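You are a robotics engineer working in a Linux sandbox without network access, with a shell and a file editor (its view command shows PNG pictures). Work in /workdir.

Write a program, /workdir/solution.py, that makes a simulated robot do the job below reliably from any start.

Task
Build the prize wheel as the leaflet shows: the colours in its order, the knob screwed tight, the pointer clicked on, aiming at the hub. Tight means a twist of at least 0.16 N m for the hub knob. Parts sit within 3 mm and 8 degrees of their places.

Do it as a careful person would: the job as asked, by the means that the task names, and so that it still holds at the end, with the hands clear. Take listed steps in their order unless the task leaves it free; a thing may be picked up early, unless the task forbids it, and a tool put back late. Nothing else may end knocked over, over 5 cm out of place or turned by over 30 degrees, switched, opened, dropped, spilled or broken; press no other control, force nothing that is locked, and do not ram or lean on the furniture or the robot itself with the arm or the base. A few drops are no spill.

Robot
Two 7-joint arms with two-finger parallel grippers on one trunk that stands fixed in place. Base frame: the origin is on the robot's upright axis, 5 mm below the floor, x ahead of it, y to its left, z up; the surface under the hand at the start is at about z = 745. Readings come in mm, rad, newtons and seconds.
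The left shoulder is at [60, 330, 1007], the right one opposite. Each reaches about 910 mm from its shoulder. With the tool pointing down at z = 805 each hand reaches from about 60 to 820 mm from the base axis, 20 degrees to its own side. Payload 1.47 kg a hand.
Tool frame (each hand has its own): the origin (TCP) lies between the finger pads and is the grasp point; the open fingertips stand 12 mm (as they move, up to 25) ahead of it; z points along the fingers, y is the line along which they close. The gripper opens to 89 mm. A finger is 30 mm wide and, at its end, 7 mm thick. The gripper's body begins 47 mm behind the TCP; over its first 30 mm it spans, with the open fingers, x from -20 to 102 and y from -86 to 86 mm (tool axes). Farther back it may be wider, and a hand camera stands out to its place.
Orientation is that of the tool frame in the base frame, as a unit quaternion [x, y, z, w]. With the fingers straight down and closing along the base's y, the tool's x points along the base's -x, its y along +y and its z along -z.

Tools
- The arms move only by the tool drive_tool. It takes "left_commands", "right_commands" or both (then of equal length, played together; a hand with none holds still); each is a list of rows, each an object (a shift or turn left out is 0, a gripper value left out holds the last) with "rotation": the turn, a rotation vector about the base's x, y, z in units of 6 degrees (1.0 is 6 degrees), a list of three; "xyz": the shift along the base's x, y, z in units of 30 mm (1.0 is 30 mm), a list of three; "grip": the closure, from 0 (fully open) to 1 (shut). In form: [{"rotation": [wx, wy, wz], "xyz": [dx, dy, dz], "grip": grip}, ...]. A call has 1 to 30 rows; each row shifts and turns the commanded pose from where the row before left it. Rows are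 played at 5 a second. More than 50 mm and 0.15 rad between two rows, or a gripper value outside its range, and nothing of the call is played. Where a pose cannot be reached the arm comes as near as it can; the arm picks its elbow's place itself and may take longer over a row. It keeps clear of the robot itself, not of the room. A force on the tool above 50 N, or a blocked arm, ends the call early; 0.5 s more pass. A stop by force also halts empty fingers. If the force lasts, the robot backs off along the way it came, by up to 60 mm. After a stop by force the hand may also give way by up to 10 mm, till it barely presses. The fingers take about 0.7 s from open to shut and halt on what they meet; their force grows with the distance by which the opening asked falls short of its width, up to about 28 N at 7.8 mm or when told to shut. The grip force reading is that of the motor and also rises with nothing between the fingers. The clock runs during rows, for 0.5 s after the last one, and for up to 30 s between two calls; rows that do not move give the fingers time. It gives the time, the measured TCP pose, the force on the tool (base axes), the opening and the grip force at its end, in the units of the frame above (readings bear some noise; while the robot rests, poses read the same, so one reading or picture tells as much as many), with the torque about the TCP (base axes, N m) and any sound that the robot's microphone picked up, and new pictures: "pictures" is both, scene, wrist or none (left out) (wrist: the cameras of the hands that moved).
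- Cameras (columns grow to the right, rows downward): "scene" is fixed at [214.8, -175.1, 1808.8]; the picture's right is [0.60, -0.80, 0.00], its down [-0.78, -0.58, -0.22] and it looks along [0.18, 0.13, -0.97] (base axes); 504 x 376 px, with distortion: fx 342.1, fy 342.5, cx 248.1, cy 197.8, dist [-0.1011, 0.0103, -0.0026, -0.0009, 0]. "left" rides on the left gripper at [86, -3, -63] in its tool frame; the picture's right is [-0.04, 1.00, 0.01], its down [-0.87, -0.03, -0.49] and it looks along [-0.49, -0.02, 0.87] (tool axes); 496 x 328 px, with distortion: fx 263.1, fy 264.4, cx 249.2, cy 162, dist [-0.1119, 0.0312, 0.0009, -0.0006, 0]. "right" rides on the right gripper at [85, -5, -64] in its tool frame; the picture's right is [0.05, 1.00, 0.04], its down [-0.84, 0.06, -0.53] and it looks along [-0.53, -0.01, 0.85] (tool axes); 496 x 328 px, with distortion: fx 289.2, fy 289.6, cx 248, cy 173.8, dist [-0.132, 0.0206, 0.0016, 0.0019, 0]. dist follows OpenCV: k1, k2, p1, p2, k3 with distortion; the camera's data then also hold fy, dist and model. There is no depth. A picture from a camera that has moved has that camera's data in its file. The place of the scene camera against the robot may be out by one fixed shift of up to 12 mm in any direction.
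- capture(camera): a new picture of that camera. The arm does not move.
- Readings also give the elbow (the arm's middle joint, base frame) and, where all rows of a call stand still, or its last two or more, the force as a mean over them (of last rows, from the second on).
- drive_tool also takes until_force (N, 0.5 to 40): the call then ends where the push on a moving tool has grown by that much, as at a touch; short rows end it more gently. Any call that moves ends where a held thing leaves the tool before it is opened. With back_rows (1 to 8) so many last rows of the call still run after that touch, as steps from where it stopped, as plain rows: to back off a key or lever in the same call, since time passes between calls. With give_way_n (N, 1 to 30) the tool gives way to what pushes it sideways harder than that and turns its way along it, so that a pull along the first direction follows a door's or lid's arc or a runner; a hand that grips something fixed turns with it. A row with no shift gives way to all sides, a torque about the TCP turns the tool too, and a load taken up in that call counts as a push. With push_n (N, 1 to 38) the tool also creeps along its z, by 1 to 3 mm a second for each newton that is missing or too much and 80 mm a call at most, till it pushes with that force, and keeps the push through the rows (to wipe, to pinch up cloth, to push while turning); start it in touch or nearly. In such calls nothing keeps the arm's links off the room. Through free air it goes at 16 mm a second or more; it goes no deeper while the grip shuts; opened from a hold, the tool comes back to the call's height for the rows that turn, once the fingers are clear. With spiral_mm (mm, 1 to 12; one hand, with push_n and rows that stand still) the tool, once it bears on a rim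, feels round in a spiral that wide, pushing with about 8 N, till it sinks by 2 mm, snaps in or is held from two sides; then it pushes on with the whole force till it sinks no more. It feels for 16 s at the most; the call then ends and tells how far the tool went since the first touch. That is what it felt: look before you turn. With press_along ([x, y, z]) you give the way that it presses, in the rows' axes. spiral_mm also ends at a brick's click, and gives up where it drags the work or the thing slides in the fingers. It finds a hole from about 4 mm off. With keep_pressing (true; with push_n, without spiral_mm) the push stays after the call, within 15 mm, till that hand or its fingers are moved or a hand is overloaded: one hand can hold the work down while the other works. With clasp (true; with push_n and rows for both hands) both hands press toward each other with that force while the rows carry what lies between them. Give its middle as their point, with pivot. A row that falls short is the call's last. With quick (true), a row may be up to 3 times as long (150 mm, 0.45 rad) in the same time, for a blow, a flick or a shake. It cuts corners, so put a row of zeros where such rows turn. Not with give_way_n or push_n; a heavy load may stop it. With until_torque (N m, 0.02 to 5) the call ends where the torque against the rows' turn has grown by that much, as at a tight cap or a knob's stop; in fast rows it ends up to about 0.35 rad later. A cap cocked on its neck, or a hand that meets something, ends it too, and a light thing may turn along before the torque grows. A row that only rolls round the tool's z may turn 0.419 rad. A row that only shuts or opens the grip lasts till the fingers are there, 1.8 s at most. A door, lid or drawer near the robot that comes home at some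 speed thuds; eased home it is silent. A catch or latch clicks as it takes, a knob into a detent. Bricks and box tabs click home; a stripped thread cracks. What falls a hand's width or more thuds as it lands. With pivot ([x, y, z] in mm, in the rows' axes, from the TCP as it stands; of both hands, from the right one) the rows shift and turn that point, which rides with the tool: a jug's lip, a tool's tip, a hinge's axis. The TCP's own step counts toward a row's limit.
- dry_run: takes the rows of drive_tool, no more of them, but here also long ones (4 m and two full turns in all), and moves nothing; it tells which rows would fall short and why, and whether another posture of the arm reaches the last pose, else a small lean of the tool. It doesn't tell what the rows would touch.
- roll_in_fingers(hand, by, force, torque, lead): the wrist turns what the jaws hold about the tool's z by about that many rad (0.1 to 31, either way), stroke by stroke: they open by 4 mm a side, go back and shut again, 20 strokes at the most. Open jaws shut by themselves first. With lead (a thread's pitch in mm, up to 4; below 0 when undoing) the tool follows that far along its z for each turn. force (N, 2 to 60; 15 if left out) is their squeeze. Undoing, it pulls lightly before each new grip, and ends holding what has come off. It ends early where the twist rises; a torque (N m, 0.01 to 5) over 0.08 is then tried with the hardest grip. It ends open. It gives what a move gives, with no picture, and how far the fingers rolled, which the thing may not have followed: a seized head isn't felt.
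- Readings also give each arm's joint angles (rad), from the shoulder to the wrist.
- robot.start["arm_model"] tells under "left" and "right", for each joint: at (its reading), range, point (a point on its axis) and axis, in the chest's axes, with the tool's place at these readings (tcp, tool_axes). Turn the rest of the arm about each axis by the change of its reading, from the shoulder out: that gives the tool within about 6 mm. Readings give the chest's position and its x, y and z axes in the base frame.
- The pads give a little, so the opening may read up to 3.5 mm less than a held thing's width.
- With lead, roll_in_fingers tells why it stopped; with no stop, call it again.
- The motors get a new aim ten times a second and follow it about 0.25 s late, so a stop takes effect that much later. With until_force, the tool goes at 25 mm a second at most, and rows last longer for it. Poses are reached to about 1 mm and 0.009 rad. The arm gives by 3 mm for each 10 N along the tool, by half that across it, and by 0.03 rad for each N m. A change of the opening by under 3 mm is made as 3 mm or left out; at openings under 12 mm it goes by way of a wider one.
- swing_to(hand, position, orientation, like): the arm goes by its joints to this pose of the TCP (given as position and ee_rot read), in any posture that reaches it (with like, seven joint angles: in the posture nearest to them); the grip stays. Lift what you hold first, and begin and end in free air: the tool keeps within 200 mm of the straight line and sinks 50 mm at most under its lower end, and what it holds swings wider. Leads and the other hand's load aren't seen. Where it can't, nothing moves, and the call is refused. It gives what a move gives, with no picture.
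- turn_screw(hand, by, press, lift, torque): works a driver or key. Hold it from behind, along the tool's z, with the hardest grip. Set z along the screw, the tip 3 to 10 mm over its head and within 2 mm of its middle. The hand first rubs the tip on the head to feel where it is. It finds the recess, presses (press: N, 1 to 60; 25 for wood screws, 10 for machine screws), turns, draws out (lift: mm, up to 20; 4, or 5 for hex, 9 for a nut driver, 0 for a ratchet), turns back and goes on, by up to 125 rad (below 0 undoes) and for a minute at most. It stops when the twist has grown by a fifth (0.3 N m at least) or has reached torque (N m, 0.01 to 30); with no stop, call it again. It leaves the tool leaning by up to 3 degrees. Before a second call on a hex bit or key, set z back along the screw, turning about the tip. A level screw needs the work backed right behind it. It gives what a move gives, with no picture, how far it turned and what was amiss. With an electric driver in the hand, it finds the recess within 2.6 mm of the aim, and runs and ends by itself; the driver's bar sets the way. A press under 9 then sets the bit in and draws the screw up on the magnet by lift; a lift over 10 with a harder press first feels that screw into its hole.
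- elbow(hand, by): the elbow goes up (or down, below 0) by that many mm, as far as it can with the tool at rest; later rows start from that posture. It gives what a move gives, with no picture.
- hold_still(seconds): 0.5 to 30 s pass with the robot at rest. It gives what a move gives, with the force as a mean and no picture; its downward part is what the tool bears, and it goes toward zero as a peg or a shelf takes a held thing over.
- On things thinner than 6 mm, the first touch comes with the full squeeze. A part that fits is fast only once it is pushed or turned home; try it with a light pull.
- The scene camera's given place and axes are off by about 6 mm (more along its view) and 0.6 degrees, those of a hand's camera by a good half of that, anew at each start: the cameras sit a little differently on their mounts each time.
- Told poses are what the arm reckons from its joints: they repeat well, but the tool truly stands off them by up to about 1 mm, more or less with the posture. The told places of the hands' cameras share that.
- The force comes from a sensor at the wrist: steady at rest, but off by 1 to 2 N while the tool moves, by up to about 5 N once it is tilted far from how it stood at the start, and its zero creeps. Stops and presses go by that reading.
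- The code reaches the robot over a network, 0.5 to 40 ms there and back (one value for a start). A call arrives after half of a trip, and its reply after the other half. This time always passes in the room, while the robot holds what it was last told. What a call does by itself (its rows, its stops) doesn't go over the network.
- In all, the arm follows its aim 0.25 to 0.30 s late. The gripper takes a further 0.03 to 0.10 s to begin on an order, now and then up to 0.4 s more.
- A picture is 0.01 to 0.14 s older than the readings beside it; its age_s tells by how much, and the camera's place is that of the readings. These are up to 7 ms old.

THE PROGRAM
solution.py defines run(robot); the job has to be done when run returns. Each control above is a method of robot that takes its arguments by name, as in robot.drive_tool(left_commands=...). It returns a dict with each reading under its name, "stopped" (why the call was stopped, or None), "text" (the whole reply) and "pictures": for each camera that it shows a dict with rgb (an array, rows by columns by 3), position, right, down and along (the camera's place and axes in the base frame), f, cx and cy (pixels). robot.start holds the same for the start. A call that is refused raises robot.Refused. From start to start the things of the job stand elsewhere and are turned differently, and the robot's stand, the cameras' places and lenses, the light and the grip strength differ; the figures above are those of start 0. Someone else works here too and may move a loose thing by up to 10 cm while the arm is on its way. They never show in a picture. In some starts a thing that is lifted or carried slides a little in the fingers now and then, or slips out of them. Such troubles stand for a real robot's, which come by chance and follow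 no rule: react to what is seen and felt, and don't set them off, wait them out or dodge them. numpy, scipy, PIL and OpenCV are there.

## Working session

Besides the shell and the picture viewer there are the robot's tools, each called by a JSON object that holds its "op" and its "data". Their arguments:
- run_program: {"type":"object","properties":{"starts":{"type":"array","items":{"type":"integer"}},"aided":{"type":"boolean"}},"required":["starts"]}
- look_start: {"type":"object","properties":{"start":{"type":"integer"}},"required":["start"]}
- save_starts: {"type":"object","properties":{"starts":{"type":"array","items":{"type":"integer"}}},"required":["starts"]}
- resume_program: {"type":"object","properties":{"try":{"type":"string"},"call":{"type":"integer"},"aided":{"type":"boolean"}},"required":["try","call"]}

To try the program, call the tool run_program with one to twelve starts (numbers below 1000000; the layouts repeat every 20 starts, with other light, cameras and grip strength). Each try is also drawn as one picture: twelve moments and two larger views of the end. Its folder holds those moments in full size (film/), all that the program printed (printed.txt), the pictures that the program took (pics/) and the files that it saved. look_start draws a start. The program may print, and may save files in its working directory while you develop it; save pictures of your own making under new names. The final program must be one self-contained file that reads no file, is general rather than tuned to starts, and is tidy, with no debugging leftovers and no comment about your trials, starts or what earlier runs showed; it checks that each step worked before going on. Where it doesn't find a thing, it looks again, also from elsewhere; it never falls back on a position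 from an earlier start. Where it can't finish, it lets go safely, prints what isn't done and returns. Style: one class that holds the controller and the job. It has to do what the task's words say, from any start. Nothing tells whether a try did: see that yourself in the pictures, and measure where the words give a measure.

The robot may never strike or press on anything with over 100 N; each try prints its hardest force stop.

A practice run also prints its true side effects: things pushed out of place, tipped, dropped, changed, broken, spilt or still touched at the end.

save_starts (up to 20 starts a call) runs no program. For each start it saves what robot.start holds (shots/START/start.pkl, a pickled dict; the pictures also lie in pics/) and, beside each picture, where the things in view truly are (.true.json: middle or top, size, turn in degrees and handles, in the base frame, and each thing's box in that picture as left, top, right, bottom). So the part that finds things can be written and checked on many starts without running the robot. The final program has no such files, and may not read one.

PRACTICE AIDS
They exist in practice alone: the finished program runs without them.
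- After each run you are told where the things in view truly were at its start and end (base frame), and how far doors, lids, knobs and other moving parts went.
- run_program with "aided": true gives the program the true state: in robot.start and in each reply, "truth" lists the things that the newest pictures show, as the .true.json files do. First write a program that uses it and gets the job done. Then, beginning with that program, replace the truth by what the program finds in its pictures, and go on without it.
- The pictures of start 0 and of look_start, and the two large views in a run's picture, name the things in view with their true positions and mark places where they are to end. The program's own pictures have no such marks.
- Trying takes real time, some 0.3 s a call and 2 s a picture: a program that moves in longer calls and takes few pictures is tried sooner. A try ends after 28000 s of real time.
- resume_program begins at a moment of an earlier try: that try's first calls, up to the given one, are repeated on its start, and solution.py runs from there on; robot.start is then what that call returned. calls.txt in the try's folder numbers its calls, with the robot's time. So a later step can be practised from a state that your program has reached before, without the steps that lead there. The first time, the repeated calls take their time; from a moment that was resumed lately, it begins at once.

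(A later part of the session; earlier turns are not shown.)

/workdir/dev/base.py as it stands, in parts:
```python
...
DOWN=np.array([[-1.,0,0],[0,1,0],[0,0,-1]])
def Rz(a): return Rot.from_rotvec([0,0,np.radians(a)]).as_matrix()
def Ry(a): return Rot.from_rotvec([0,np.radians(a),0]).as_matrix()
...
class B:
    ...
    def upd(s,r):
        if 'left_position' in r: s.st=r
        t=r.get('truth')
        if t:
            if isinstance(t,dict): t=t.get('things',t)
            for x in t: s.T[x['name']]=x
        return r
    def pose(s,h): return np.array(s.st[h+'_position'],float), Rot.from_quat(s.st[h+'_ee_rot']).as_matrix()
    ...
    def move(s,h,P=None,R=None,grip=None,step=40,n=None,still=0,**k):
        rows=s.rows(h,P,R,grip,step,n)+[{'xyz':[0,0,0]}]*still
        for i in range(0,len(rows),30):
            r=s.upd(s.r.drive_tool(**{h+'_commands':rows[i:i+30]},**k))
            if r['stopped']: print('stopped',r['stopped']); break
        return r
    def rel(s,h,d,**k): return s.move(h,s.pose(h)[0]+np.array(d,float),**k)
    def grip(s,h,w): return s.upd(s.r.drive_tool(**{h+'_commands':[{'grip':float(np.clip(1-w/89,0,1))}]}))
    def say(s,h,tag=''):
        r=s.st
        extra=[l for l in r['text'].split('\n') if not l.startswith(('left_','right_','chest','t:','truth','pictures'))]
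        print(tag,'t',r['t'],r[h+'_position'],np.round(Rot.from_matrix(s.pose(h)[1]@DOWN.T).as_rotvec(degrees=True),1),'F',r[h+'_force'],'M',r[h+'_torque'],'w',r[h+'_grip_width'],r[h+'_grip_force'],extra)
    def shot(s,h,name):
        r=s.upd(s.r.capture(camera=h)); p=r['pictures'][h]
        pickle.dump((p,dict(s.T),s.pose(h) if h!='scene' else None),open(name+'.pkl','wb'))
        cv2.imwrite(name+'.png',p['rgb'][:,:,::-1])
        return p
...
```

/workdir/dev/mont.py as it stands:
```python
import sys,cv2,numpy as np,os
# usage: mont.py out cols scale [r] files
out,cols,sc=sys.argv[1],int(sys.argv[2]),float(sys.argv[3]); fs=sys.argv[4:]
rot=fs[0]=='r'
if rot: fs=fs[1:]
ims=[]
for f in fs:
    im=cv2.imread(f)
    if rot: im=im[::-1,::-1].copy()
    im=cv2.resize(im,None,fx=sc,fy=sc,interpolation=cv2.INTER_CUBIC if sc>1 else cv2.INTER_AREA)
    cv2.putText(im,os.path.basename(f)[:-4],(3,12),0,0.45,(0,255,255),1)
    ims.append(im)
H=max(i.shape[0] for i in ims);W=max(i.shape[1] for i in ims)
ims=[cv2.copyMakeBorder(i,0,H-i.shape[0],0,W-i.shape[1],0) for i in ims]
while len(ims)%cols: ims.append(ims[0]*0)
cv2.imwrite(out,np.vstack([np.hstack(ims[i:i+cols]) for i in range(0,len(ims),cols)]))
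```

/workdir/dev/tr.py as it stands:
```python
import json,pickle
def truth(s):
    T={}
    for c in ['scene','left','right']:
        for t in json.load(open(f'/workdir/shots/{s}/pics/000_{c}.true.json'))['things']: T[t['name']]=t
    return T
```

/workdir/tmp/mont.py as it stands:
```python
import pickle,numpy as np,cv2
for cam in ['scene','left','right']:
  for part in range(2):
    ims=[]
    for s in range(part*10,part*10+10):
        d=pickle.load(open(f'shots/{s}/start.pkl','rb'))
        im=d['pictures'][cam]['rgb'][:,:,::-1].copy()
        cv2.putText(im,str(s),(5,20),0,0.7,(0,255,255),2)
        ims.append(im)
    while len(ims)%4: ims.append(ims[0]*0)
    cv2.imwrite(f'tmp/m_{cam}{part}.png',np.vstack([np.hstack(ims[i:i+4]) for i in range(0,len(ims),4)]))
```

```bash
cd /workdir; python3 - <<'E'
import sys; sys.path.insert(0,'dev')
from tr import *
import numpy as np
A={}
for s in range(60):
    for n,t in truth(s).items():
        n='wedge' if 'wedge' in n else n
        if 'tilt' not in t: print(s,t); continue
        A.setdefault(n,[]).append(t['centre']+[t['tilt'],t['size'][0],t['yaw'],s])
for n,a in A.items():
    a=np.array(a); print(n,len(a),a.min(0)[:6],a.max(0)[:6],[(int(x[6]),int(x[3])) for x in a if x[3]>(16 if n=='wedge' else 0)])
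print(sorted(int(x[5]) for x in A['wheel stand'][:20]))
from scipy.spatial.transform import Rotation as Rot
np.set_printoptions(precision=2,suppress=True,linewidth=200)
for h in ['left','right']:
  L=[]
  for s in range(60):
    d=pickle.load(open(f'shots/{s}/start.pkl','rb')); p=d['pictures'][h]
    R=Rot.from_quat(d[h+'_ee_rot']).as_matrix()
    L.append(np.r_[R.T@(p['position']-d[h+'_position']),R.T@p['along'],R.T@p['right'],p['f'],p['rgb'].shape[:2],p['rgb'].mean((0,1))])
  L=np.array(L); print(h,'\n',L.min(0),'\n',L.max(0))
E
python3 dev/mont.py tmp/a.png 6 0.65 r shots/{20..43}/pics/000_right.png
```

```text
24 {'name': 'green staff t-shirt', 'centre': [688.0, 726.0, 786.0], 'corners': [[590.0, 826.0, 758.0], [605.0, 604.0, 766.0], [787.0, 616.0, 749.0], [716.0, 850.0, 803.0]], 'top_z': 875.0, 'own_corners': [[766.0, 628.0, 747.0], [567.0, 725.0, 747.0], [575.0, 709.0, 764.0], [740.0, 735.0, 746.0]], 'lies_open': 0.14, 'neck': [608.0, 771.0, 757.0]}
wheel stand 60 [ 402. -139.  777.    0.  133. -112.] [604. 166. 797.   0. 155.  62.] []
bearing ring 60 [ 447.   70.  738.    0.   31. -177.] [827. 557. 764.  29.  37. 156.] [(9, 18), (18, 29), (29, 18), (38, 29), (49, 18), (58, 29)]
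wheel disc 60 [ 337.  139.  757.    0.  169. -160.] [555. 429. 775.   0. 196. 177.] []
wedge 360 [ 265. -483.  746.    0.   76. -179.] [811.  -5. 772.  16.  89. 179.] []
hub knob 60 [ 526.  132.  743.    0.   28. -175.] [763. 496. 770.  24.  32. 118.] [(12, 24), (32, 24), (52, 24)]
wheel pointer 60 [ 539.   22.  744.    0.   17. -179.] [730. 361. 768.  89.  19. 165.] [(1, 11), (2, 89), (5, 89), (10, 11), (17, 89), (21, 11), (22, 89), (25, 89), (30, 11), (37, 89), (41, 11), (42, 89), (45, 89), (50, 11), (57, 89)]
wheel parts board 60 [ 427. -148.  736.    0.  675. -102.] [599. 159. 754.   0. 715. -77.] []
wheel leaflet 26 [744. -93. 857.   0. 392. -98.] [828. 227. 876.   0. 414. -72.] []
[-112, -106, -105, -102, -100, -98, -90, -90, -84, -76, -72, -68, -66, -62, -58, -3, 4, 8, 20, 62]
left 
 [ 84.8   -6.49 -69.38  -0.59  -0.06   0.81  -0.12   0.99  -0.1  233.4  328.   496.   111.92  85.05  54.57] 
 [ 97.19   5.9  -61.5   -0.44   0.07   0.9    0.1    1.     0.1  310.3  328.   496.   177.94 134.41  95.95]
right 
 [ 84.2   -5.5  -67.8   -0.59  -0.07   0.81  -0.12   0.99  -0.11 234.5  328.   496.   101.65  76.34  49.71] 
 [ 96.69   6.35 -60.8   -0.44   0.06   0.9    0.12   1.     0.1  319.3  328.   496.   201.38 163.34 105.92]
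```

View /workdir/tmp/a.png

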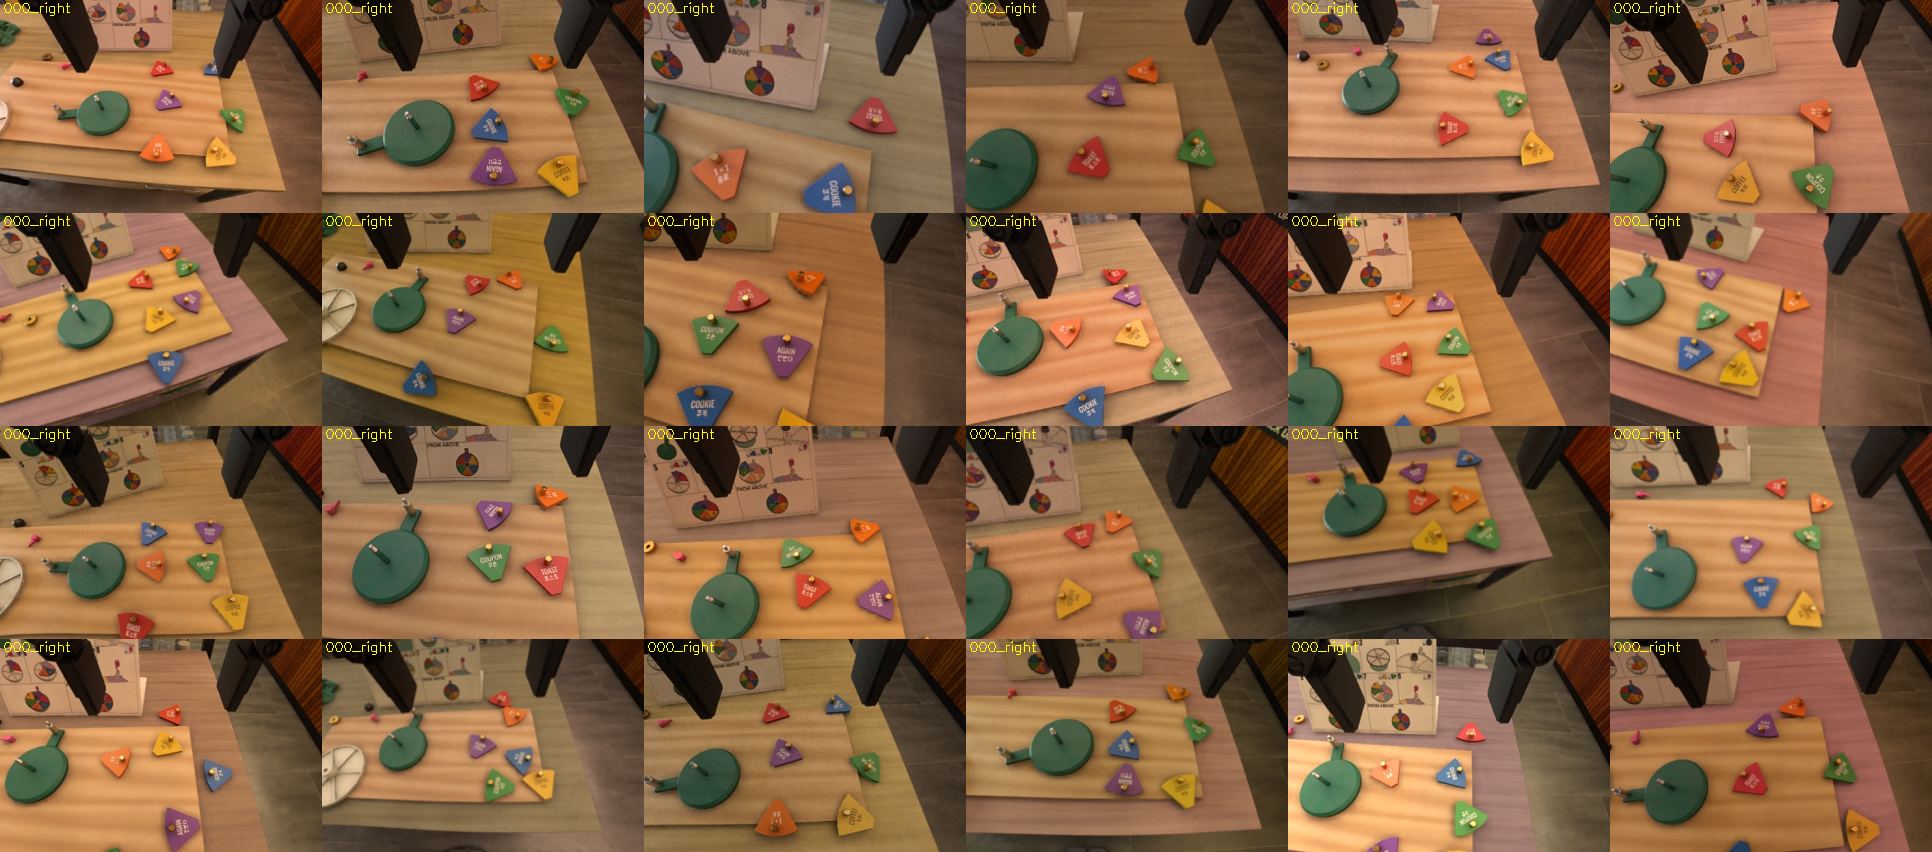

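```bash
cd /workdir
cat > dev/e2.py <<'E'
def run(robot):
    b=B(robot)
    def views(h,n,tag,tilts=True,lift=22):
        c=np.array(b.T[n]['centre']); top=b.T[n]['foot_top_z'][1]
        b.move(h,[c[0],c[1],top+110],DOWN)
        for i,y in enumerate([0,90,180,250]):
            if y>100 and c[0]>540 and abs(c[1]-176)<240: continue
            R=Rz(y)@DOWN
            b.move(h,np.array([c[0],c[1],top+lift])-R[:,0]*15,R); b.shot(h,f'{tag}_{h}_{i}')
        b.move(h,[c[0],c[1],top+70],Rz(120)@DOWN)
    def side(h,n,tag,yaw,pitch=30,d=95,off=(0,0,0)):
        c=np.array(b.T[n]['centre'])+off
        R=Rz(yaw)@Ry(-pitch)@DOWN
        cc,C=b.cam[h]
        P=c+[0,0,30]-Rz(yaw)@[d,0,0]+[0,0,22]-R@cc
        b.move(h,P+[0,0,60],R); b.move(h,P,R,until_force=5); b.shot(h,f'{tag}_{h}_s{yaw}'); b.say(h); b.rel(h,[0,0,70])
    b.move('right',[350,-350,1000],DOWN)
    views('left','wheel stand','stand')
    side('left','wheel stand','stand',0,d=120,off=(0,25,10))
    side('left','wheel stand','stand',150,d=80,off=(0,-26,10))
    side('left','wheel stand','stand',170,d=80,off=(-6,85,10))
    b.move('left',None,Rz(60)@DOWN)
    views('left','wheel pointer','pointer')
    side('left','wheel pointer','pointer',90)
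    views('left','hub knob','knob')
    side('left','hub knob','knob',30)
    views('left','bearing ring','ring')
    side('left','bearing ring','ring',-20)
    views('left','wheel disc','disc',lift=40)
    side('left','wheel disc','disc',0,d=160)
    b.move('left',[450,350,950],DOWN)
    views('right','red prize wedge','red')
    side('right','red prize wedge','red',60)
    views('right','green prize wedge','green')
    views('right','wheel stand','stand')
    b.move('right',[420,-170,820],DOWN)
    for w in [89,70,50,35,20,0]:
        b.grip('right',w); b.say('right'); b.shot('right',f'fing_{w}')
    b.shot('scene','scene')
E
cat dev/base.py dev/e2.py > solution.py
```

```text
(no output)
```

{"op": "run_program", "data": {"starts": [3], "aided": true}}

```text
start 3: the program ran to its end; ended at 194 s after 125 calls; force stops 0; side effects: none; picture: runs/006_start3/film.png
truly, at the start (base frame, mm): wheel stand middle [402.0, 121.0, 794.0], turned 4.0 degrees; bearing ring middle [563.0, 429.0, 764.0], turned -46.0 degrees; wheel disc middle [394.0, 348.0, 773.0], turned -63.0 degrees; blue prize wedge middle [265.0, -40.0, 769.0], turned 72.0 degrees; purple prize wedge middle [550.0, -99.0, 771.0], turned 73.0 degrees; yellow prize wedge middle [298.0, -275.0, 761.0], turned -7.0 degrees; orange prize wedge middle [603.0, -173.0, 765.0], turned -178.0 degrees; green prize wedge middle [419.0, -262.0, 766.0], turned -44.0 degrees; red prize wedge middle [411.0, -70.0, 771.0], turned -41.0 degrees; hub knob middle [526.0, 317.0, 769.0], turned 99.0 degrees; wheel pointer middle [547.0, 230.0, 767.0], turned 86.0 degrees; wheel parts board middle [427.0, 106.0, 753.0], turned -91.0 degrees; wheel leaflet middle [744.0, 176.0, 873.0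], turned -94.0 degrees
truly, at the end (base frame, mm): wheel stand middle [402.0, 121.0, 794.0], turned 4.0 degrees; bearing ring middle [563.0, 429.0, 764.0], turned -46.0 degrees; wheel disc middle [394.0, 348.0, 773.0], turned -63.0 degrees; blue prize wedge middle [265.0, -40.0, 769.0], turned 72.0 degrees; purple prize wedge middle [550.0, -99.0, 771.0], turned 73.0 degrees; yellow prize wedge middle [298.0, -275.0, 761.0], turned -7.0 degrees; orange prize wedge middle [603.0, -173.0, 765.0], turned -178.0 degrees; green prize wedge middle [419.0, -262.0, 766.0], turned -44.0 degrees; red prize wedge middle [411.0, -70.0, 771.0], turned -41.0 degrees; hub knob middle [526.0, 317.0, 769.0], turned 99.0 degrees; wheel pointer middle [547.0, 230.0, 767.0], turned 86.0 degrees; wheel parts board middle [427.0, 106.0, 753.0], turned -91.0 degrees; wheel leaflet middle [744.0, 176.0, 873.0], turned -94.0 degrees; grinder parts board middle [404.0, -44.0, 433.0], turned -91.0 degrees; green staff t-shirt middle [695.0, 685.0, 788.0], its own corners (two of the hem, then the upper outer ends) [[758.0, 576.0, 750.0], [576.0, 702.0, 750.0], [581.0, 685.0, 767.0], [748.0, 686.0, 749.0]], the middle of its top edge [623.0, 741.0, 759.0], 14% lying open
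 t 24.7 [387.5, 152.0, 844.4] [ -0.2 -29.7  -0.3] F [0.1, 0.4, 0.6] M [-0.06, 0.02, -0.02] w 88.7 0.0 ["left joints allow a turn about the tool's z of: [1.571, -5.934]"]
 t 33.5 [377.7, 103.1, 844.0] [ 38.9 -10.3 145.7] F [0.1, 0.0, 0.2] M [-0.04, 0.03, -0.02] w 88.7 0.0 ["left joints allow a turn about the tool's z of: [3.142, -3.84]"]
 t 38.6 [370.0, 204.9, 843.9] [ 43.9  -4.3 164.4] F [0.3, 0.2, 0.3] M [-0.05, 0.05, 0.0] w 88.7 0.0 ["left joints allow a turn about the tool's z of: [3.142, -3.84]"]
 t 56.5 [541.3, 240.2, 806.6] [ 23.5 -23.6  87.9] F [0.1, 0.2, 0.3] M [-0.08, -0.01, -0.02] w 88.7 0.1 ["left joints allow a turn about the tool's z of: [2.094, -4.887]"]
 t 83.1 [532.5, 326.4, 809.4] [  8.1 -29.3  29.3] F [-0.2, 0.4, 0.5] M [-0.09, -0.03, -0.04] w 88.7 0.1 ["left joints allow a turn about the tool's z of: [1.745, -4.363]"]
 t 107.8 [573.9, 430.0, 804.4] [ -5.5 -29.5 -19.7] F [0.1, 0.7, 0.5] M [-0.06, 0.03, -0.03] w 88.7 0.0 ["left joints allow a turn about the tool's z of: [0.175, -6.283]"]
 t 130.1 [350.1, 352.2, 852.5] [ -0.1 -26.1  23. ] F [0.3, 0.8, 0.9] M [-0.13, 0.05, -0.04] w 88.7 0.1 ["left hand out of reach, approached as far as the arm can: row 2 (row 2: the arm would meet the robot's body; short by 6.0 mm and 0.052 rad)", "left joints allow a turn about the tool's z of: [0.0, -5.236]"]
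 t 148.4 [426.0, -54.2, 813.3] [ 15.9 -27.   58.6] F [0.1, -0.1, 0.0] M [0.02, 0.01, 0.01] w 88.7 0.1 ["right joints allow a turn about the tool's z of: [5.76, -0.349]"]
 t 189.1 [420.7, -169.4, 820.4] [0.2 0.1 0. ] F [-0.1, 0.2, 0.2] M [-0.03, -0.03, 0.01] w 88.7 0.1 ["right joints allow a turn about the tool's z of: [0.349, -5.76]"]
 t 190.1 [420.7, -169.4, 820.4] [0.2 0.1 0. ] F [0.0, 0.2, 0.2] M [-0.03, 0.0, 0.0] w 70.0 0.1 ["right joints allow a turn about the tool's z of: [0.349, -5.76]"]
 t 191.1 [420.7, -169.4, 820.4] [0.2 0.1 0. ] F [0.1, 0.1, 0.2] M [-0.02, 0.0, 0.0] w 50.0 0.1 ["right joints allow a turn about the tool's z of: [0.349, -5.76]"]
 t 192.1 [420.7, -169.4, 820.4] [0.2 0.1 0. ] F [-0.1, 0.2, 0.2] M [-0.03, -0.01, 0.01] w 34.9 0.1 ["right joints allow a turn about the tool's z of: [0.349, -5.76]"]
 t 193.1 [420.7, -169.4, 820.4] [0.2 0.1 0. ] F [-0.1, 0.3, 0.2] M [-0.04, -0.02, 0.01] w 20.1 0.1 ["right joints allow a turn about the tool's z of: [0.349, -5.76]"]
 t 194.1 [420.7, -169.4, 820.4] [0.2 0.1 0. ] F [-0.1, 0.2, 0.2] M [-0.03, -0.02, 0.0] w 0.0 22.5 ["right joints allow a turn about the tool's z of: [0.349, -5.76]"]
```

```bash
cd /workdir; cd runs/*_start3/../$(ls runs | tail -1) 2>/dev/null || cd runs/$(ls runs | tail -1); pwd;  python3 ../../dev/mont.py ../../tmp/a.png 3 1.3 r stand_left_s*.png pointer_left_s*.png knob_left_s*.png ring_left_s*.png disc_left_s*.png red_right_s*.png red_right_1.png fing_89.png fing_35.png fing_0.png
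```

```text
/workdir/runs/006_start3
```

View /workdir/tmp/a.png

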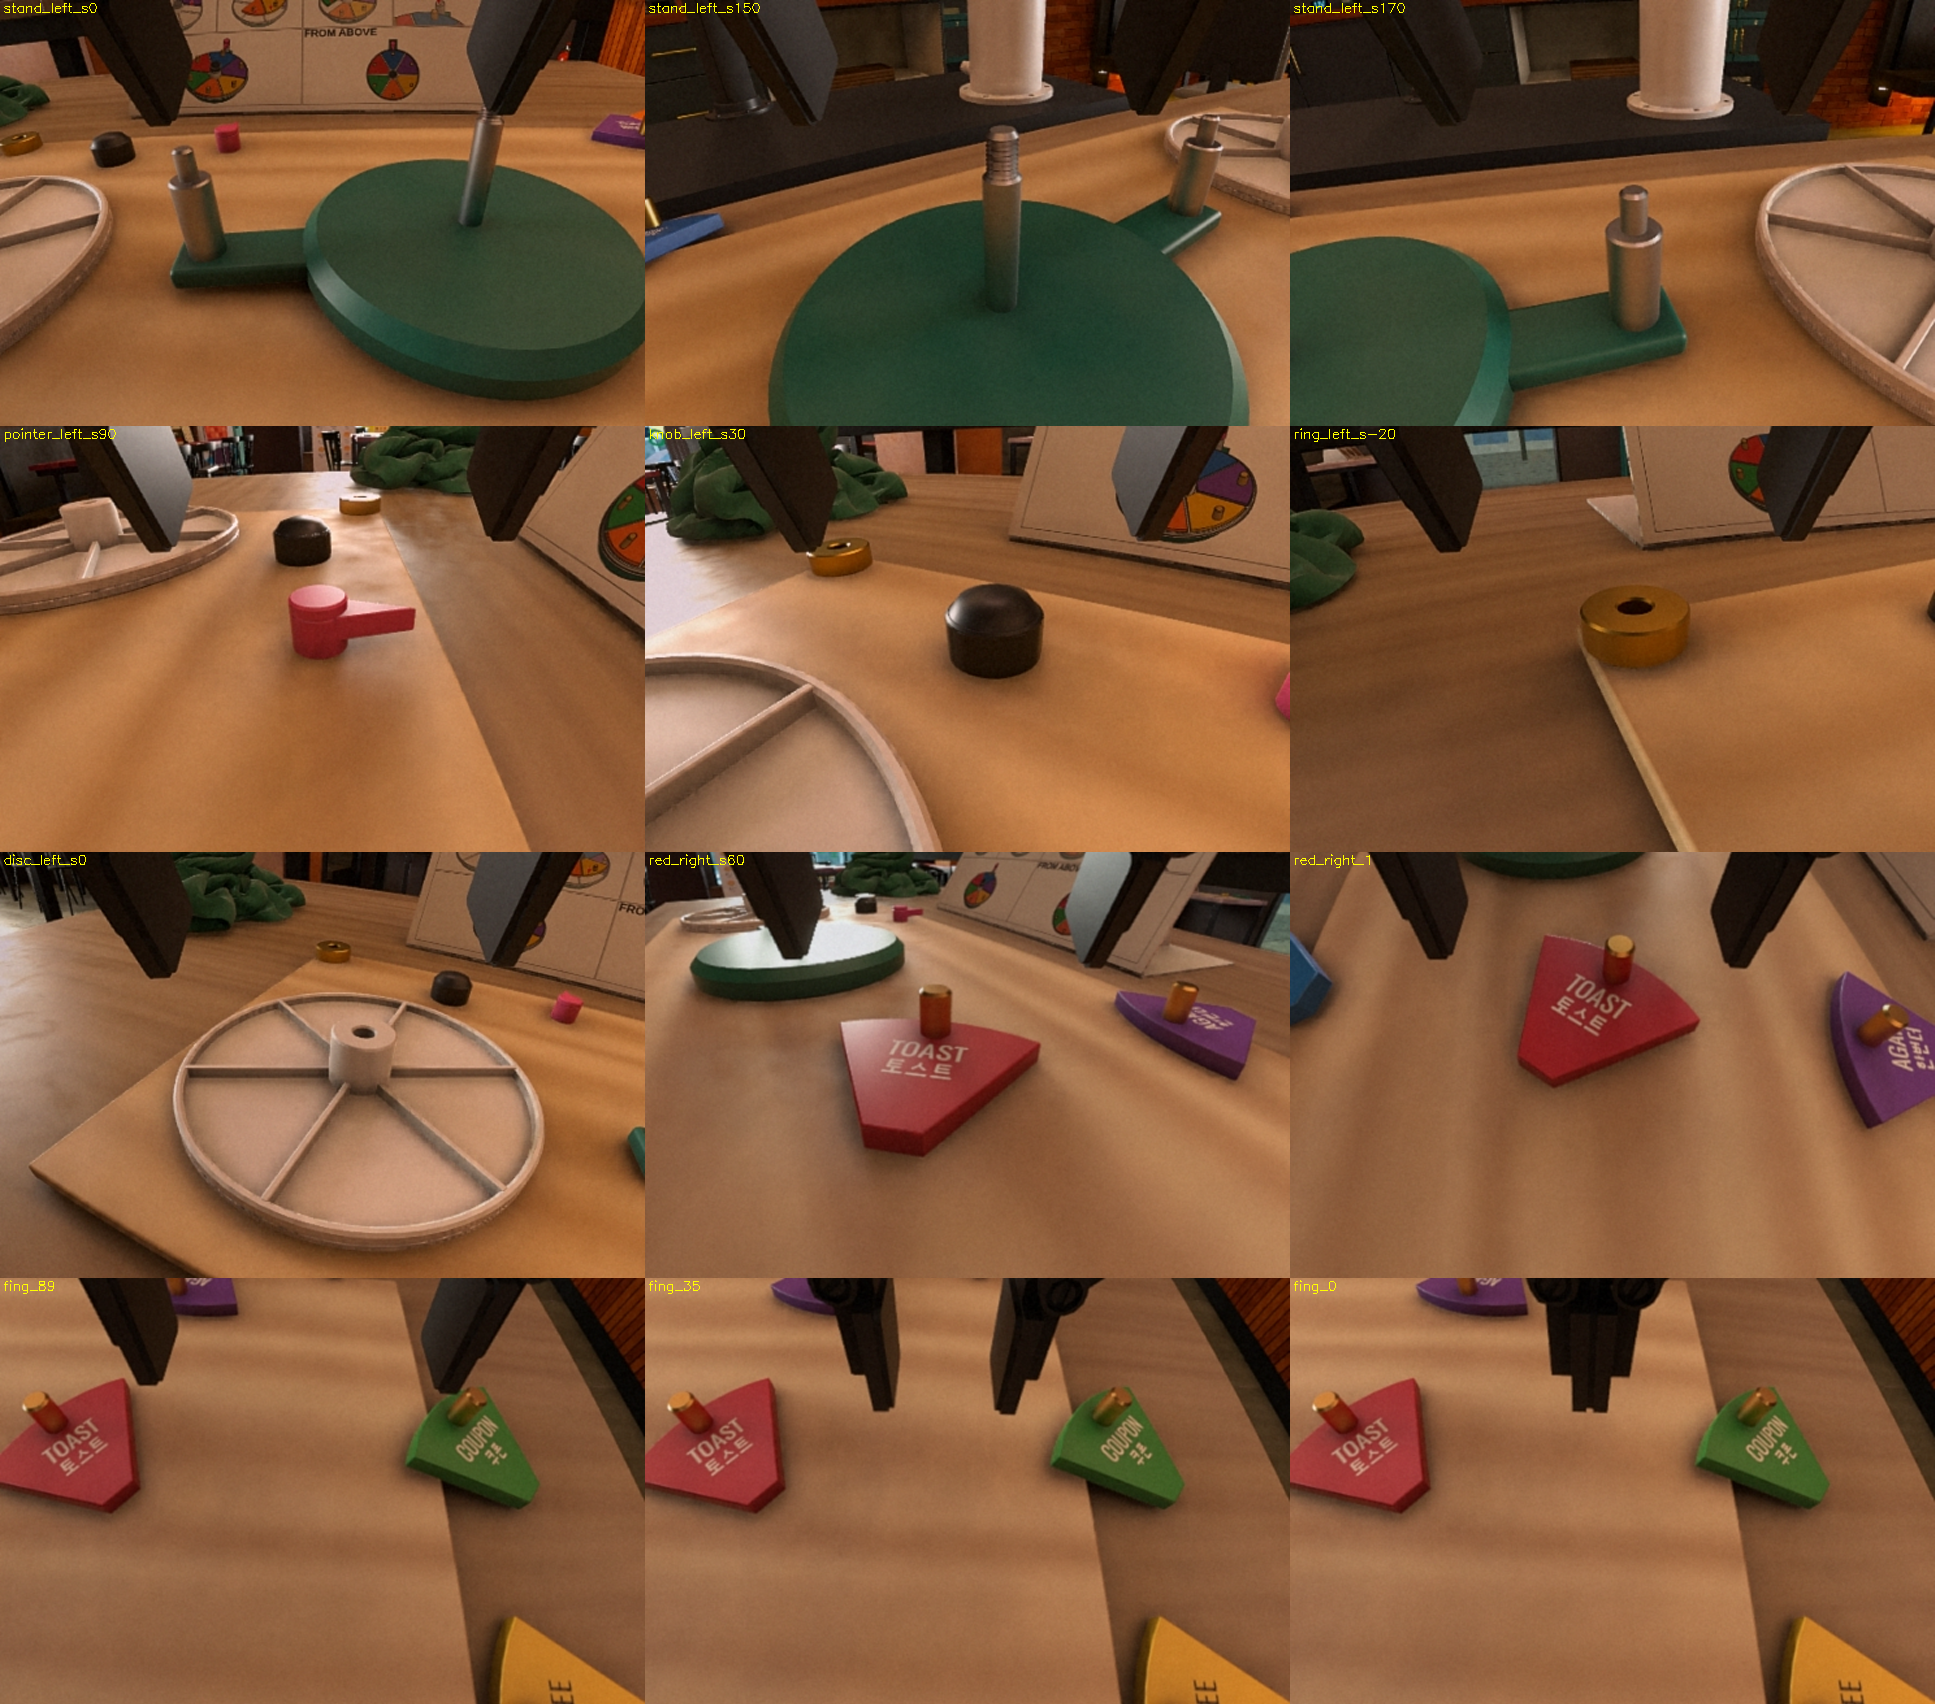

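```bash
cd /workdir
sed -i "s/'truth','pictures'))/'truth','pictures','left joints','right joints'))/" dev/base.py
cat > dev/e3.py <<'E'
def run(robot):
    b=B(robot); h='left'
    def tr(*ns):
        b.upd(robot.capture(camera='scene'));b.upd(robot.capture(camera=h))
        for n in ns: t=b.T[n]; print('   ',n,t['centre'],t['yaw'],t['tilt'],t['foot_top_z'])
    b.move('right',[350,-350,1000],DOWN)
    S=b.T['wheel stand']; ax=np.array(S['centre'])-Rz(S['yaw'])@[0,26,0]; z0=758
    def pick(n,ztip,w,R=DOWN):
        c=np.array(b.T[n]['centre'])
        b.move(h,[c[0],c[1],900],R,grip=1-w/89); b.move(h,[c[0],c[1],ztip+24.5+25],R); b.move(h,[c[0],c[1],ztip+24.5],R,until_force=4)
        b.grip(h,0); b.say(h,'grip'); b.move(h,[c[0],c[1],900],R); b.say(h,'lift')
    pick('bearing ring',z0+2,50)
    b.move(h,[ax[0],ax[1],900],DOWN); b.move(h,[ax[0],ax[1],830+26.5+6],DOWN); b.move(h,[ax[0],ax[1],830+26.5+5],DOWN); b.shot(h,'ring_over'); b.say(h)
    b.rel(h,[0,0,-70],until_force=4); b.say(h,'ring down'); b.shot(h,'ring_down'); b.grip(h,50); b.rel(h,[0,0,100]); tr('bearing ring','wheel stand')
    pick('wheel disc',z0+14,50)
    b.move(h,[ax[0],ax[1],900],DOWN); b.move(h,[ax[0],ax[1],830+38.5+6],DOWN); b.move(h,[ax[0],ax[1],830+38.5+5],DOWN); b.shot(h,'disc_over'); b.say(h)
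    b.rel(h,[0,0,-60],until_force=4); b.say(h,'disc down'); b.grip(h,50); b.rel(h,[0,0,60]); b.shot(h,'disc_down'); tr('wheel disc','wheel stand')
    pick('hub knob',z0+4,50,Rz(90)@DOWN)
    R=Rz(200)@DOWN
    b.move(h,[ax[0],ax[1],900],R); b.move(h,[ax[0],ax[1],830+28.5+6],R); b.move(h,[ax[0],ax[1],830+28.5+5],R); b.shot(h,'knob_over'); b.say(h)
    b.rel(h,[0,0,-25],until_force=4,step=2); b.say(h,'knob down'); b.shot(h,'knob_down'); tr('hub knob')
    for i in range(3):
        r=b.upd(robot.roll_in_fingers(hand=h,by=25,force=25,torque=0.2,lead=1.25)); b.say(h,'roll'); b.shot(h,f'knob_roll{i}'); tr('hub knob','wheel disc','wheel stand')
        if 'twist' in r['text']: break
E
cat dev/base.py dev/e3.py > solution.py
```

```text
(no output)
```

{"op": "run_program", "data": {"starts": [3], "aided": true}}

```text
start 3: the program ran to its end; ended at 58 s after 56 calls; force stops 0; side effects: prize base is still touched; picture: runs/007_start3/film.png
truly, at the start (base frame, mm): wheel stand middle [402.0, 121.0, 794.0], turned 4.0 degrees; bearing ring middle [563.0, 429.0, 764.0], turned -46.0 degrees; wheel disc middle [394.0, 348.0, 773.0], turned -63.0 degrees; blue prize wedge middle [265.0, -40.0, 769.0], turned 72.0 degrees; purple prize wedge middle [550.0, -99.0, 771.0], turned 73.0 degrees; yellow prize wedge middle [298.0, -275.0, 761.0], turned -7.0 degrees; orange prize wedge middle [603.0, -173.0, 765.0], turned -178.0 degrees; green prize wedge middle [419.0, -262.0, 766.0], turned -44.0 degrees; red prize wedge middle [411.0, -70.0, 771.0], turned -41.0 degrees; hub knob middle [526.0, 317.0, 769.0], turned 99.0 degrees; wheel pointer middle [547.0, 230.0, 767.0], turned 86.0 degrees; wheel parts board middle [427.0, 106.0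, 753.0], turned -91.0 degrees; wheel leaflet middle [744.0, 176.0, 873.0], turned -94.0 degrees
truly, at the end (base frame, mm): wheel stand middle [402.0, 121.0, 794.0], turned 4.0 degrees; wheel disc middle [404.0, 95.0, 802.0], turned -63.0 degrees; blue prize wedge middle [265.0, -40.0, 769.0], turned 72.0 degrees; purple prize wedge middle [550.0, -99.0, 771.0], turned 73.0 degrees; yellow prize wedge middle [298.0, -275.0, 761.0], turned -7.0 degrees; orange prize wedge middle [603.0, -173.0, 765.0], turned -178.0 degrees; green prize wedge middle [419.0, -262.0, 766.0], turned -44.0 degrees; red prize wedge middle [411.0, -70.0, 771.0], turned -41.0 degrees; hub knob middle [463.0, 346.0, 769.0], turned 99.0 degrees; wheel pointer middle [547.0, 230.0, 767.0], turned 86.0 degrees; wheel parts board middle [427.0, 106.0, 753.0], turned -91.0 degrees; wheel leaflet middle [744.0, 176.0, 873.0], turned -94.0 degrees; grinder parts board middle [404.0, -44.0, 433.0], turned -91.0 degrees
02, 0.05, 0.0] w 30.8 28.2 []
stopped stopped in row 2 (left hand): the force on the tool changed by as much as was asked; the commanded pose now lies on the row's line, as far along as the tool got
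disc down t 33.5 [404.5, 94.9, 826.2] [0.2 0.2 0.3] F [0.1, 0.3, -1.3] M [-0.04, 0.01, 0.0] w 30.8 27.6 ["stopped in row 2 (left hand): the force on the tool changed by as much as was asked; the commanded pose now lies on the row's line, as far along as the tool got"]
    wheel disc [404.0, 95.0, 802.0] -63.0 0 [787.0, 818.0]
    wheel stand [402.0, 121.0, 794.0] 4.0 0 [758.0, 830.0]
grip t 43.1 [527.2, 317.1, 786.9] [ 0.1  0.1 89.8] F [0.2, 0.3, 0.2] M [-0.05, 0.03, 0.0] w 0.0 21.6 []
lift t 44.2 [525.2, 316.5, 899.8] [-0.1 -0.3 90.2] F [0.2, 0.4, 0.7] M [-0.06, 0.03, 0.0] w 0.0 21.1 []
 t 49.4 [404.5, 94.4, 863.5] [   0.3   -0.  -160.3] F [0.1, 0.2, 0.4] M [-0.03, 0.01, 0.0] w 0.0 21.1 []
stopped stopped in row 7 (left hand): the force on the tool changed by as much as was asked; the commanded pose now lies on the row's line, as far along as the tool got
knob down t 51.3 [404.1, 94.5, 854.5] [   0.3   -0.  -160.3] F [0.0, 0.2, 1.0] M [0.01, 0.01, 0.0] w 0.0 22.5 ["stopped in row 7 (left hand): the force on the tool changed by as much as was asked; the commanded pose now lies on the row's line, as far along as the tool got"]
    hub knob [463.0, 346.0, 769.0] 99.0 0 [758.0, 779.0]
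roll t 53.5 [404.2, 94.4, 854.5] [   0.3   -0.  -160.3] F [0.2, 0.1, 0.5] M [-0.01, 0.03, 0.0] w 0.0 20.9 ['fingers rolled: 0.0', 'strokes: 0', 'stopped: the jaws are shut, and hold nothing']
    hub knob [463.0, 346.0, 769.0] 99.0 0 [758.0, 779.0]
    wheel disc [404.0, 95.0, 802.0] -63.0 0 [787.0, 818.0]
    wheel stand [402.0, 121.0, 794.0] 4.0 0 [758.0, 830.0]
roll t 55.6 [404.2, 94.4, 854.5] [   0.3   -0.  -160.3] F [0.0, 0.0, 0.4] M [0.0, 0.01, 0.01] w 0.0 20.8 ['fingers rolled: 0.0', 'strokes: 0', 'stopped: the jaws are shut, and hold nothing']
    hub knob [463.0, 346.0, 769.0] 99.0 0 [758.0, 779.0]
    wheel disc [404.0, 95.0, 802.0] -63.0 0 [787.0, 818.0]
    wheel stand [402.0, 121.0, 794.0] 4.0 0 [758.0, 830.0]
roll t 57.8 [404.2, 94.4, 854.5] [   0.3   -0.  -160.3] F [0.1, 0.1, 0.5] M [-0.01, 0.03, 0.0] w 0.0 21.1 ['fingers rolled: 0.0', 'strokes: 0', 'stopped: the jaws are shut, and hold nothing']
    hub knob [463.0, 346.0, 769.0] 99.0 0 [758.0, 779.0]
    wheel disc [404.0, 95.0, 802.0] -63.0 0 [787.0, 818.0]
    wheel stand [402.0, 121.0, 794.0] 4.0 0 [758.0, 830.0]
```

```bash
cd /workdir; cd runs/$(ls runs | tail -1); pwd; head -c 1800 printed.txt; python3 ../../dev/mont.py ../../tmp/a.png 4 0.9 r ring_*.png disc_*.png knob_*.png; tail -15 calls.txt | tr '\n' ';'
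```

```text
/workdir/runs/007_start3
grip t 8.5 [562.3, 429.5, 785.2] [0. 0. 0.] F [0.1, 0.3, 0.3] M [-0.03, 0.0, 0.0] w 32.5 28.1 []
lift t 9.6 [562.9, 428.4, 899.3] [ 0.1 -0.3  0.1] F [0.2, 0.6, -0.7] M [-0.08, 0.03, 0.0] w 32.5 27.7 []
 t 13.9 [403.9, 95.3, 861.7] [ 0.2 -0.5  0.2] F [0.3, 0.3, -0.6] M [-0.04, 0.04, 0.0] w 32.5 27.5 []
stopped stopped in row 1 (left hand): the force on the tool changed by as much as was asked; the commanded pose now lies on the row's line, as far along as the tool got
ring down t 15.6 [403.5, 94.7, 844.3] [ 0.2 -0.1  0.2] F [0.1, 0.3, -0.4] M [-0.04, 0.02, 0.0] w 32.5 26.6 ["stopped in row 1 (left hand): the force on the tool changed by as much as was asked; the commanded pose now lies on the row's line, as far along as the tool got"]
    bearing ring [404.0, 95.0, 781.0] -39.0 0 [775.0, 787.0]
    wheel stand [402.0, 121.0, 794.0] 4.0 0 [758.0, 830.0]
grip t 24.3 [394.6, 348.7, 797.2] [-0.2 -0.5 -0.2] F [0.0, 0.2, 0.6] M [0.05, 0.06, 0.04] w 30.8 28.5 []
lift t 25.5 [393.9, 347.2, 899.9] [0.  0.  0.3] F [0.3, 0.3, -1.4] M [-0.03, 0.04, 0.0] w 30.8 28.1 []
 t 30.6 [404.2, 94.4, 873.3] [0.2 0.2 0.3] F [0.3, 0.2, -1.5] M [-0.02, 0.05, 0.0] w 30.8 28.2 []
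stopped stopped in row 2 (left hand): the force on the tool changed by as much as was asked; the commanded pose now lies on the row's line, as far along as the tool got
disc down t 33.5 [404.5, 94.9, 826.2] [0.2 0.2 0.3] F [0.1, 0.3, -1.3] M [-0.04, 0.01, 0.0] w 30.8 27.6 ["stopped in row 2 (left hand): the force on the tool changed by as much as was asked; the commanded pose now lies on the row's line, as far along as the tool got"]
    wheel disc [404.0, 95.0, 802.0] -63.0 0 [787.0, 818.0]
    wheel stand [402.0, 121.0, 794.0] 4.0 0 [758.0, 830.0]
grip t 43.1 [527.2, 317.1, 786.9] [ 0.1  0.1 89.8] F [0.2, 0.3, 0.2] M [-042 51.3 s capture;43 51.3 s capture;44 51.4 s capture;45 53.5 s roll_in_fingers;46 53.5 s capture;47 53.5 s capture;48 53.5 s capture;49 55.6 s roll_in_fingers;50 55.6 s capture;51 55.6 s capture;52 55.7 s capture;53 57.8 s roll_in_fingers;54 57.8 s capture;55 57.8 s capture;56 57.8 s capture;
```

View /workdir/tmp/a.png

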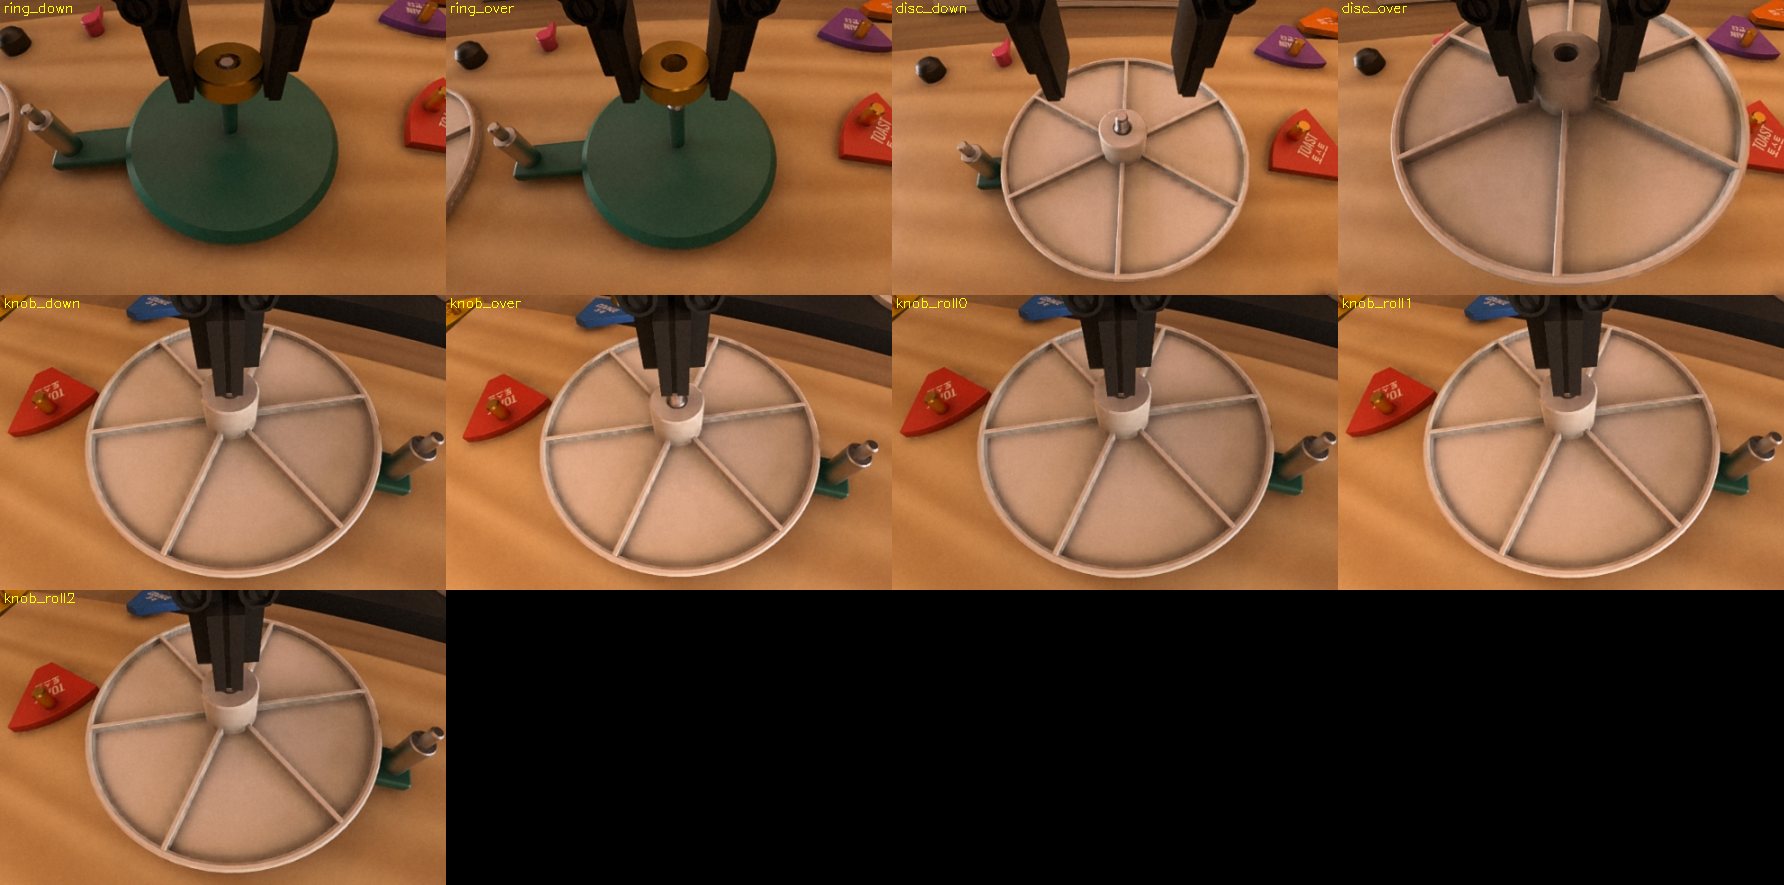

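```bash
cd /workdir; sed -i "s/if r\['stopped'\]: print('stopped',r\['stopped'\]); break/if r['stopped']: break/; s/extra=\[l for/extra=[l[:110] for/" dev/base.py
cat > dev/e4.py <<'E'
def run(robot):
    b=B(robot); h='left'
    def tr(*ns):
        b.upd(robot.capture(camera='scene'))
        print('   ',[(n,b.T[n]['centre'],b.T[n]['yaw'],b.T[n]['tilt'],b.T[n]['foot_top_z']) for n in ns])
    def step(d,n=1,w=(0,0,0)):
        p,R=b.pose(h); b.upd(robot.drive_tool(left_commands=[{'xyz':list(np.array(d)/30/n),'rotation':list(np.array(w)/6/n)}]*n)); q,R2=b.pose(h)
        print(d,w,'->',np.round(q-p,1),np.round(Rot.from_matrix(R2@R.T).as_rotvec(degrees=True),1))
    step([0,0,60],3)
    for d in [[0,0,0],[.5,0,0],[.5,0,0],[-.5,0,0],[-.5,0,0],[0,.3,0],[0,.3,0],[0,0,-5],[0,0,-5],[0,0,-5],[0,0,-.5]]: step(d)
    tr('hub knob')
    S=b.T['wheel stand']; ax=np.array(S['centre'])-Rz(S['yaw'])@[0,26,0]; z0=758
    c=np.array(b.T['hub knob']['centre']);R=Rz(90)@DOWN
    b.move(h,[c[0],c[1],900],R,grip=1-50/89); b.move(h,[c[0],c[1],z0+4+24.5+25],R); b.move(h,[c[0],c[1],z0+4+24.5],R,until_force=4)
    b.grip(h,0); b.say(h,'grip'); b.move(h,[c[0],c[1],900],R); b.say(h,'lift')
    R=Rz(200)@DOWN
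    b.move(h,[ax[0],ax[1],900],R); b.move(h,[ax[0],ax[1],830+28.5+6],R); b.move(h,[ax[0],ax[1],830+28.5+5],R); b.shot(h,'knob_over'); b.say(h)
    b.rel(h,[0,0,-25],until_force=4,step=2); b.say(h,'knob down'); b.shot(h,'knob_down'); tr('hub knob')
    for i in range(4):
        r=b.upd(robot.roll_in_fingers(hand=h,by=6.28 if i==0 else 25,force=25,torque=0.2,lead=1.25)); b.say(h,'roll'); b.shot(h,f'knob_roll{i}'); tr('hub knob','wheel disc','wheel stand')
        if r['stopped']: print(r['stopped']); break
E
cat dev/base.py dev/e4.py > solution.py
```

```text
(no output)
```

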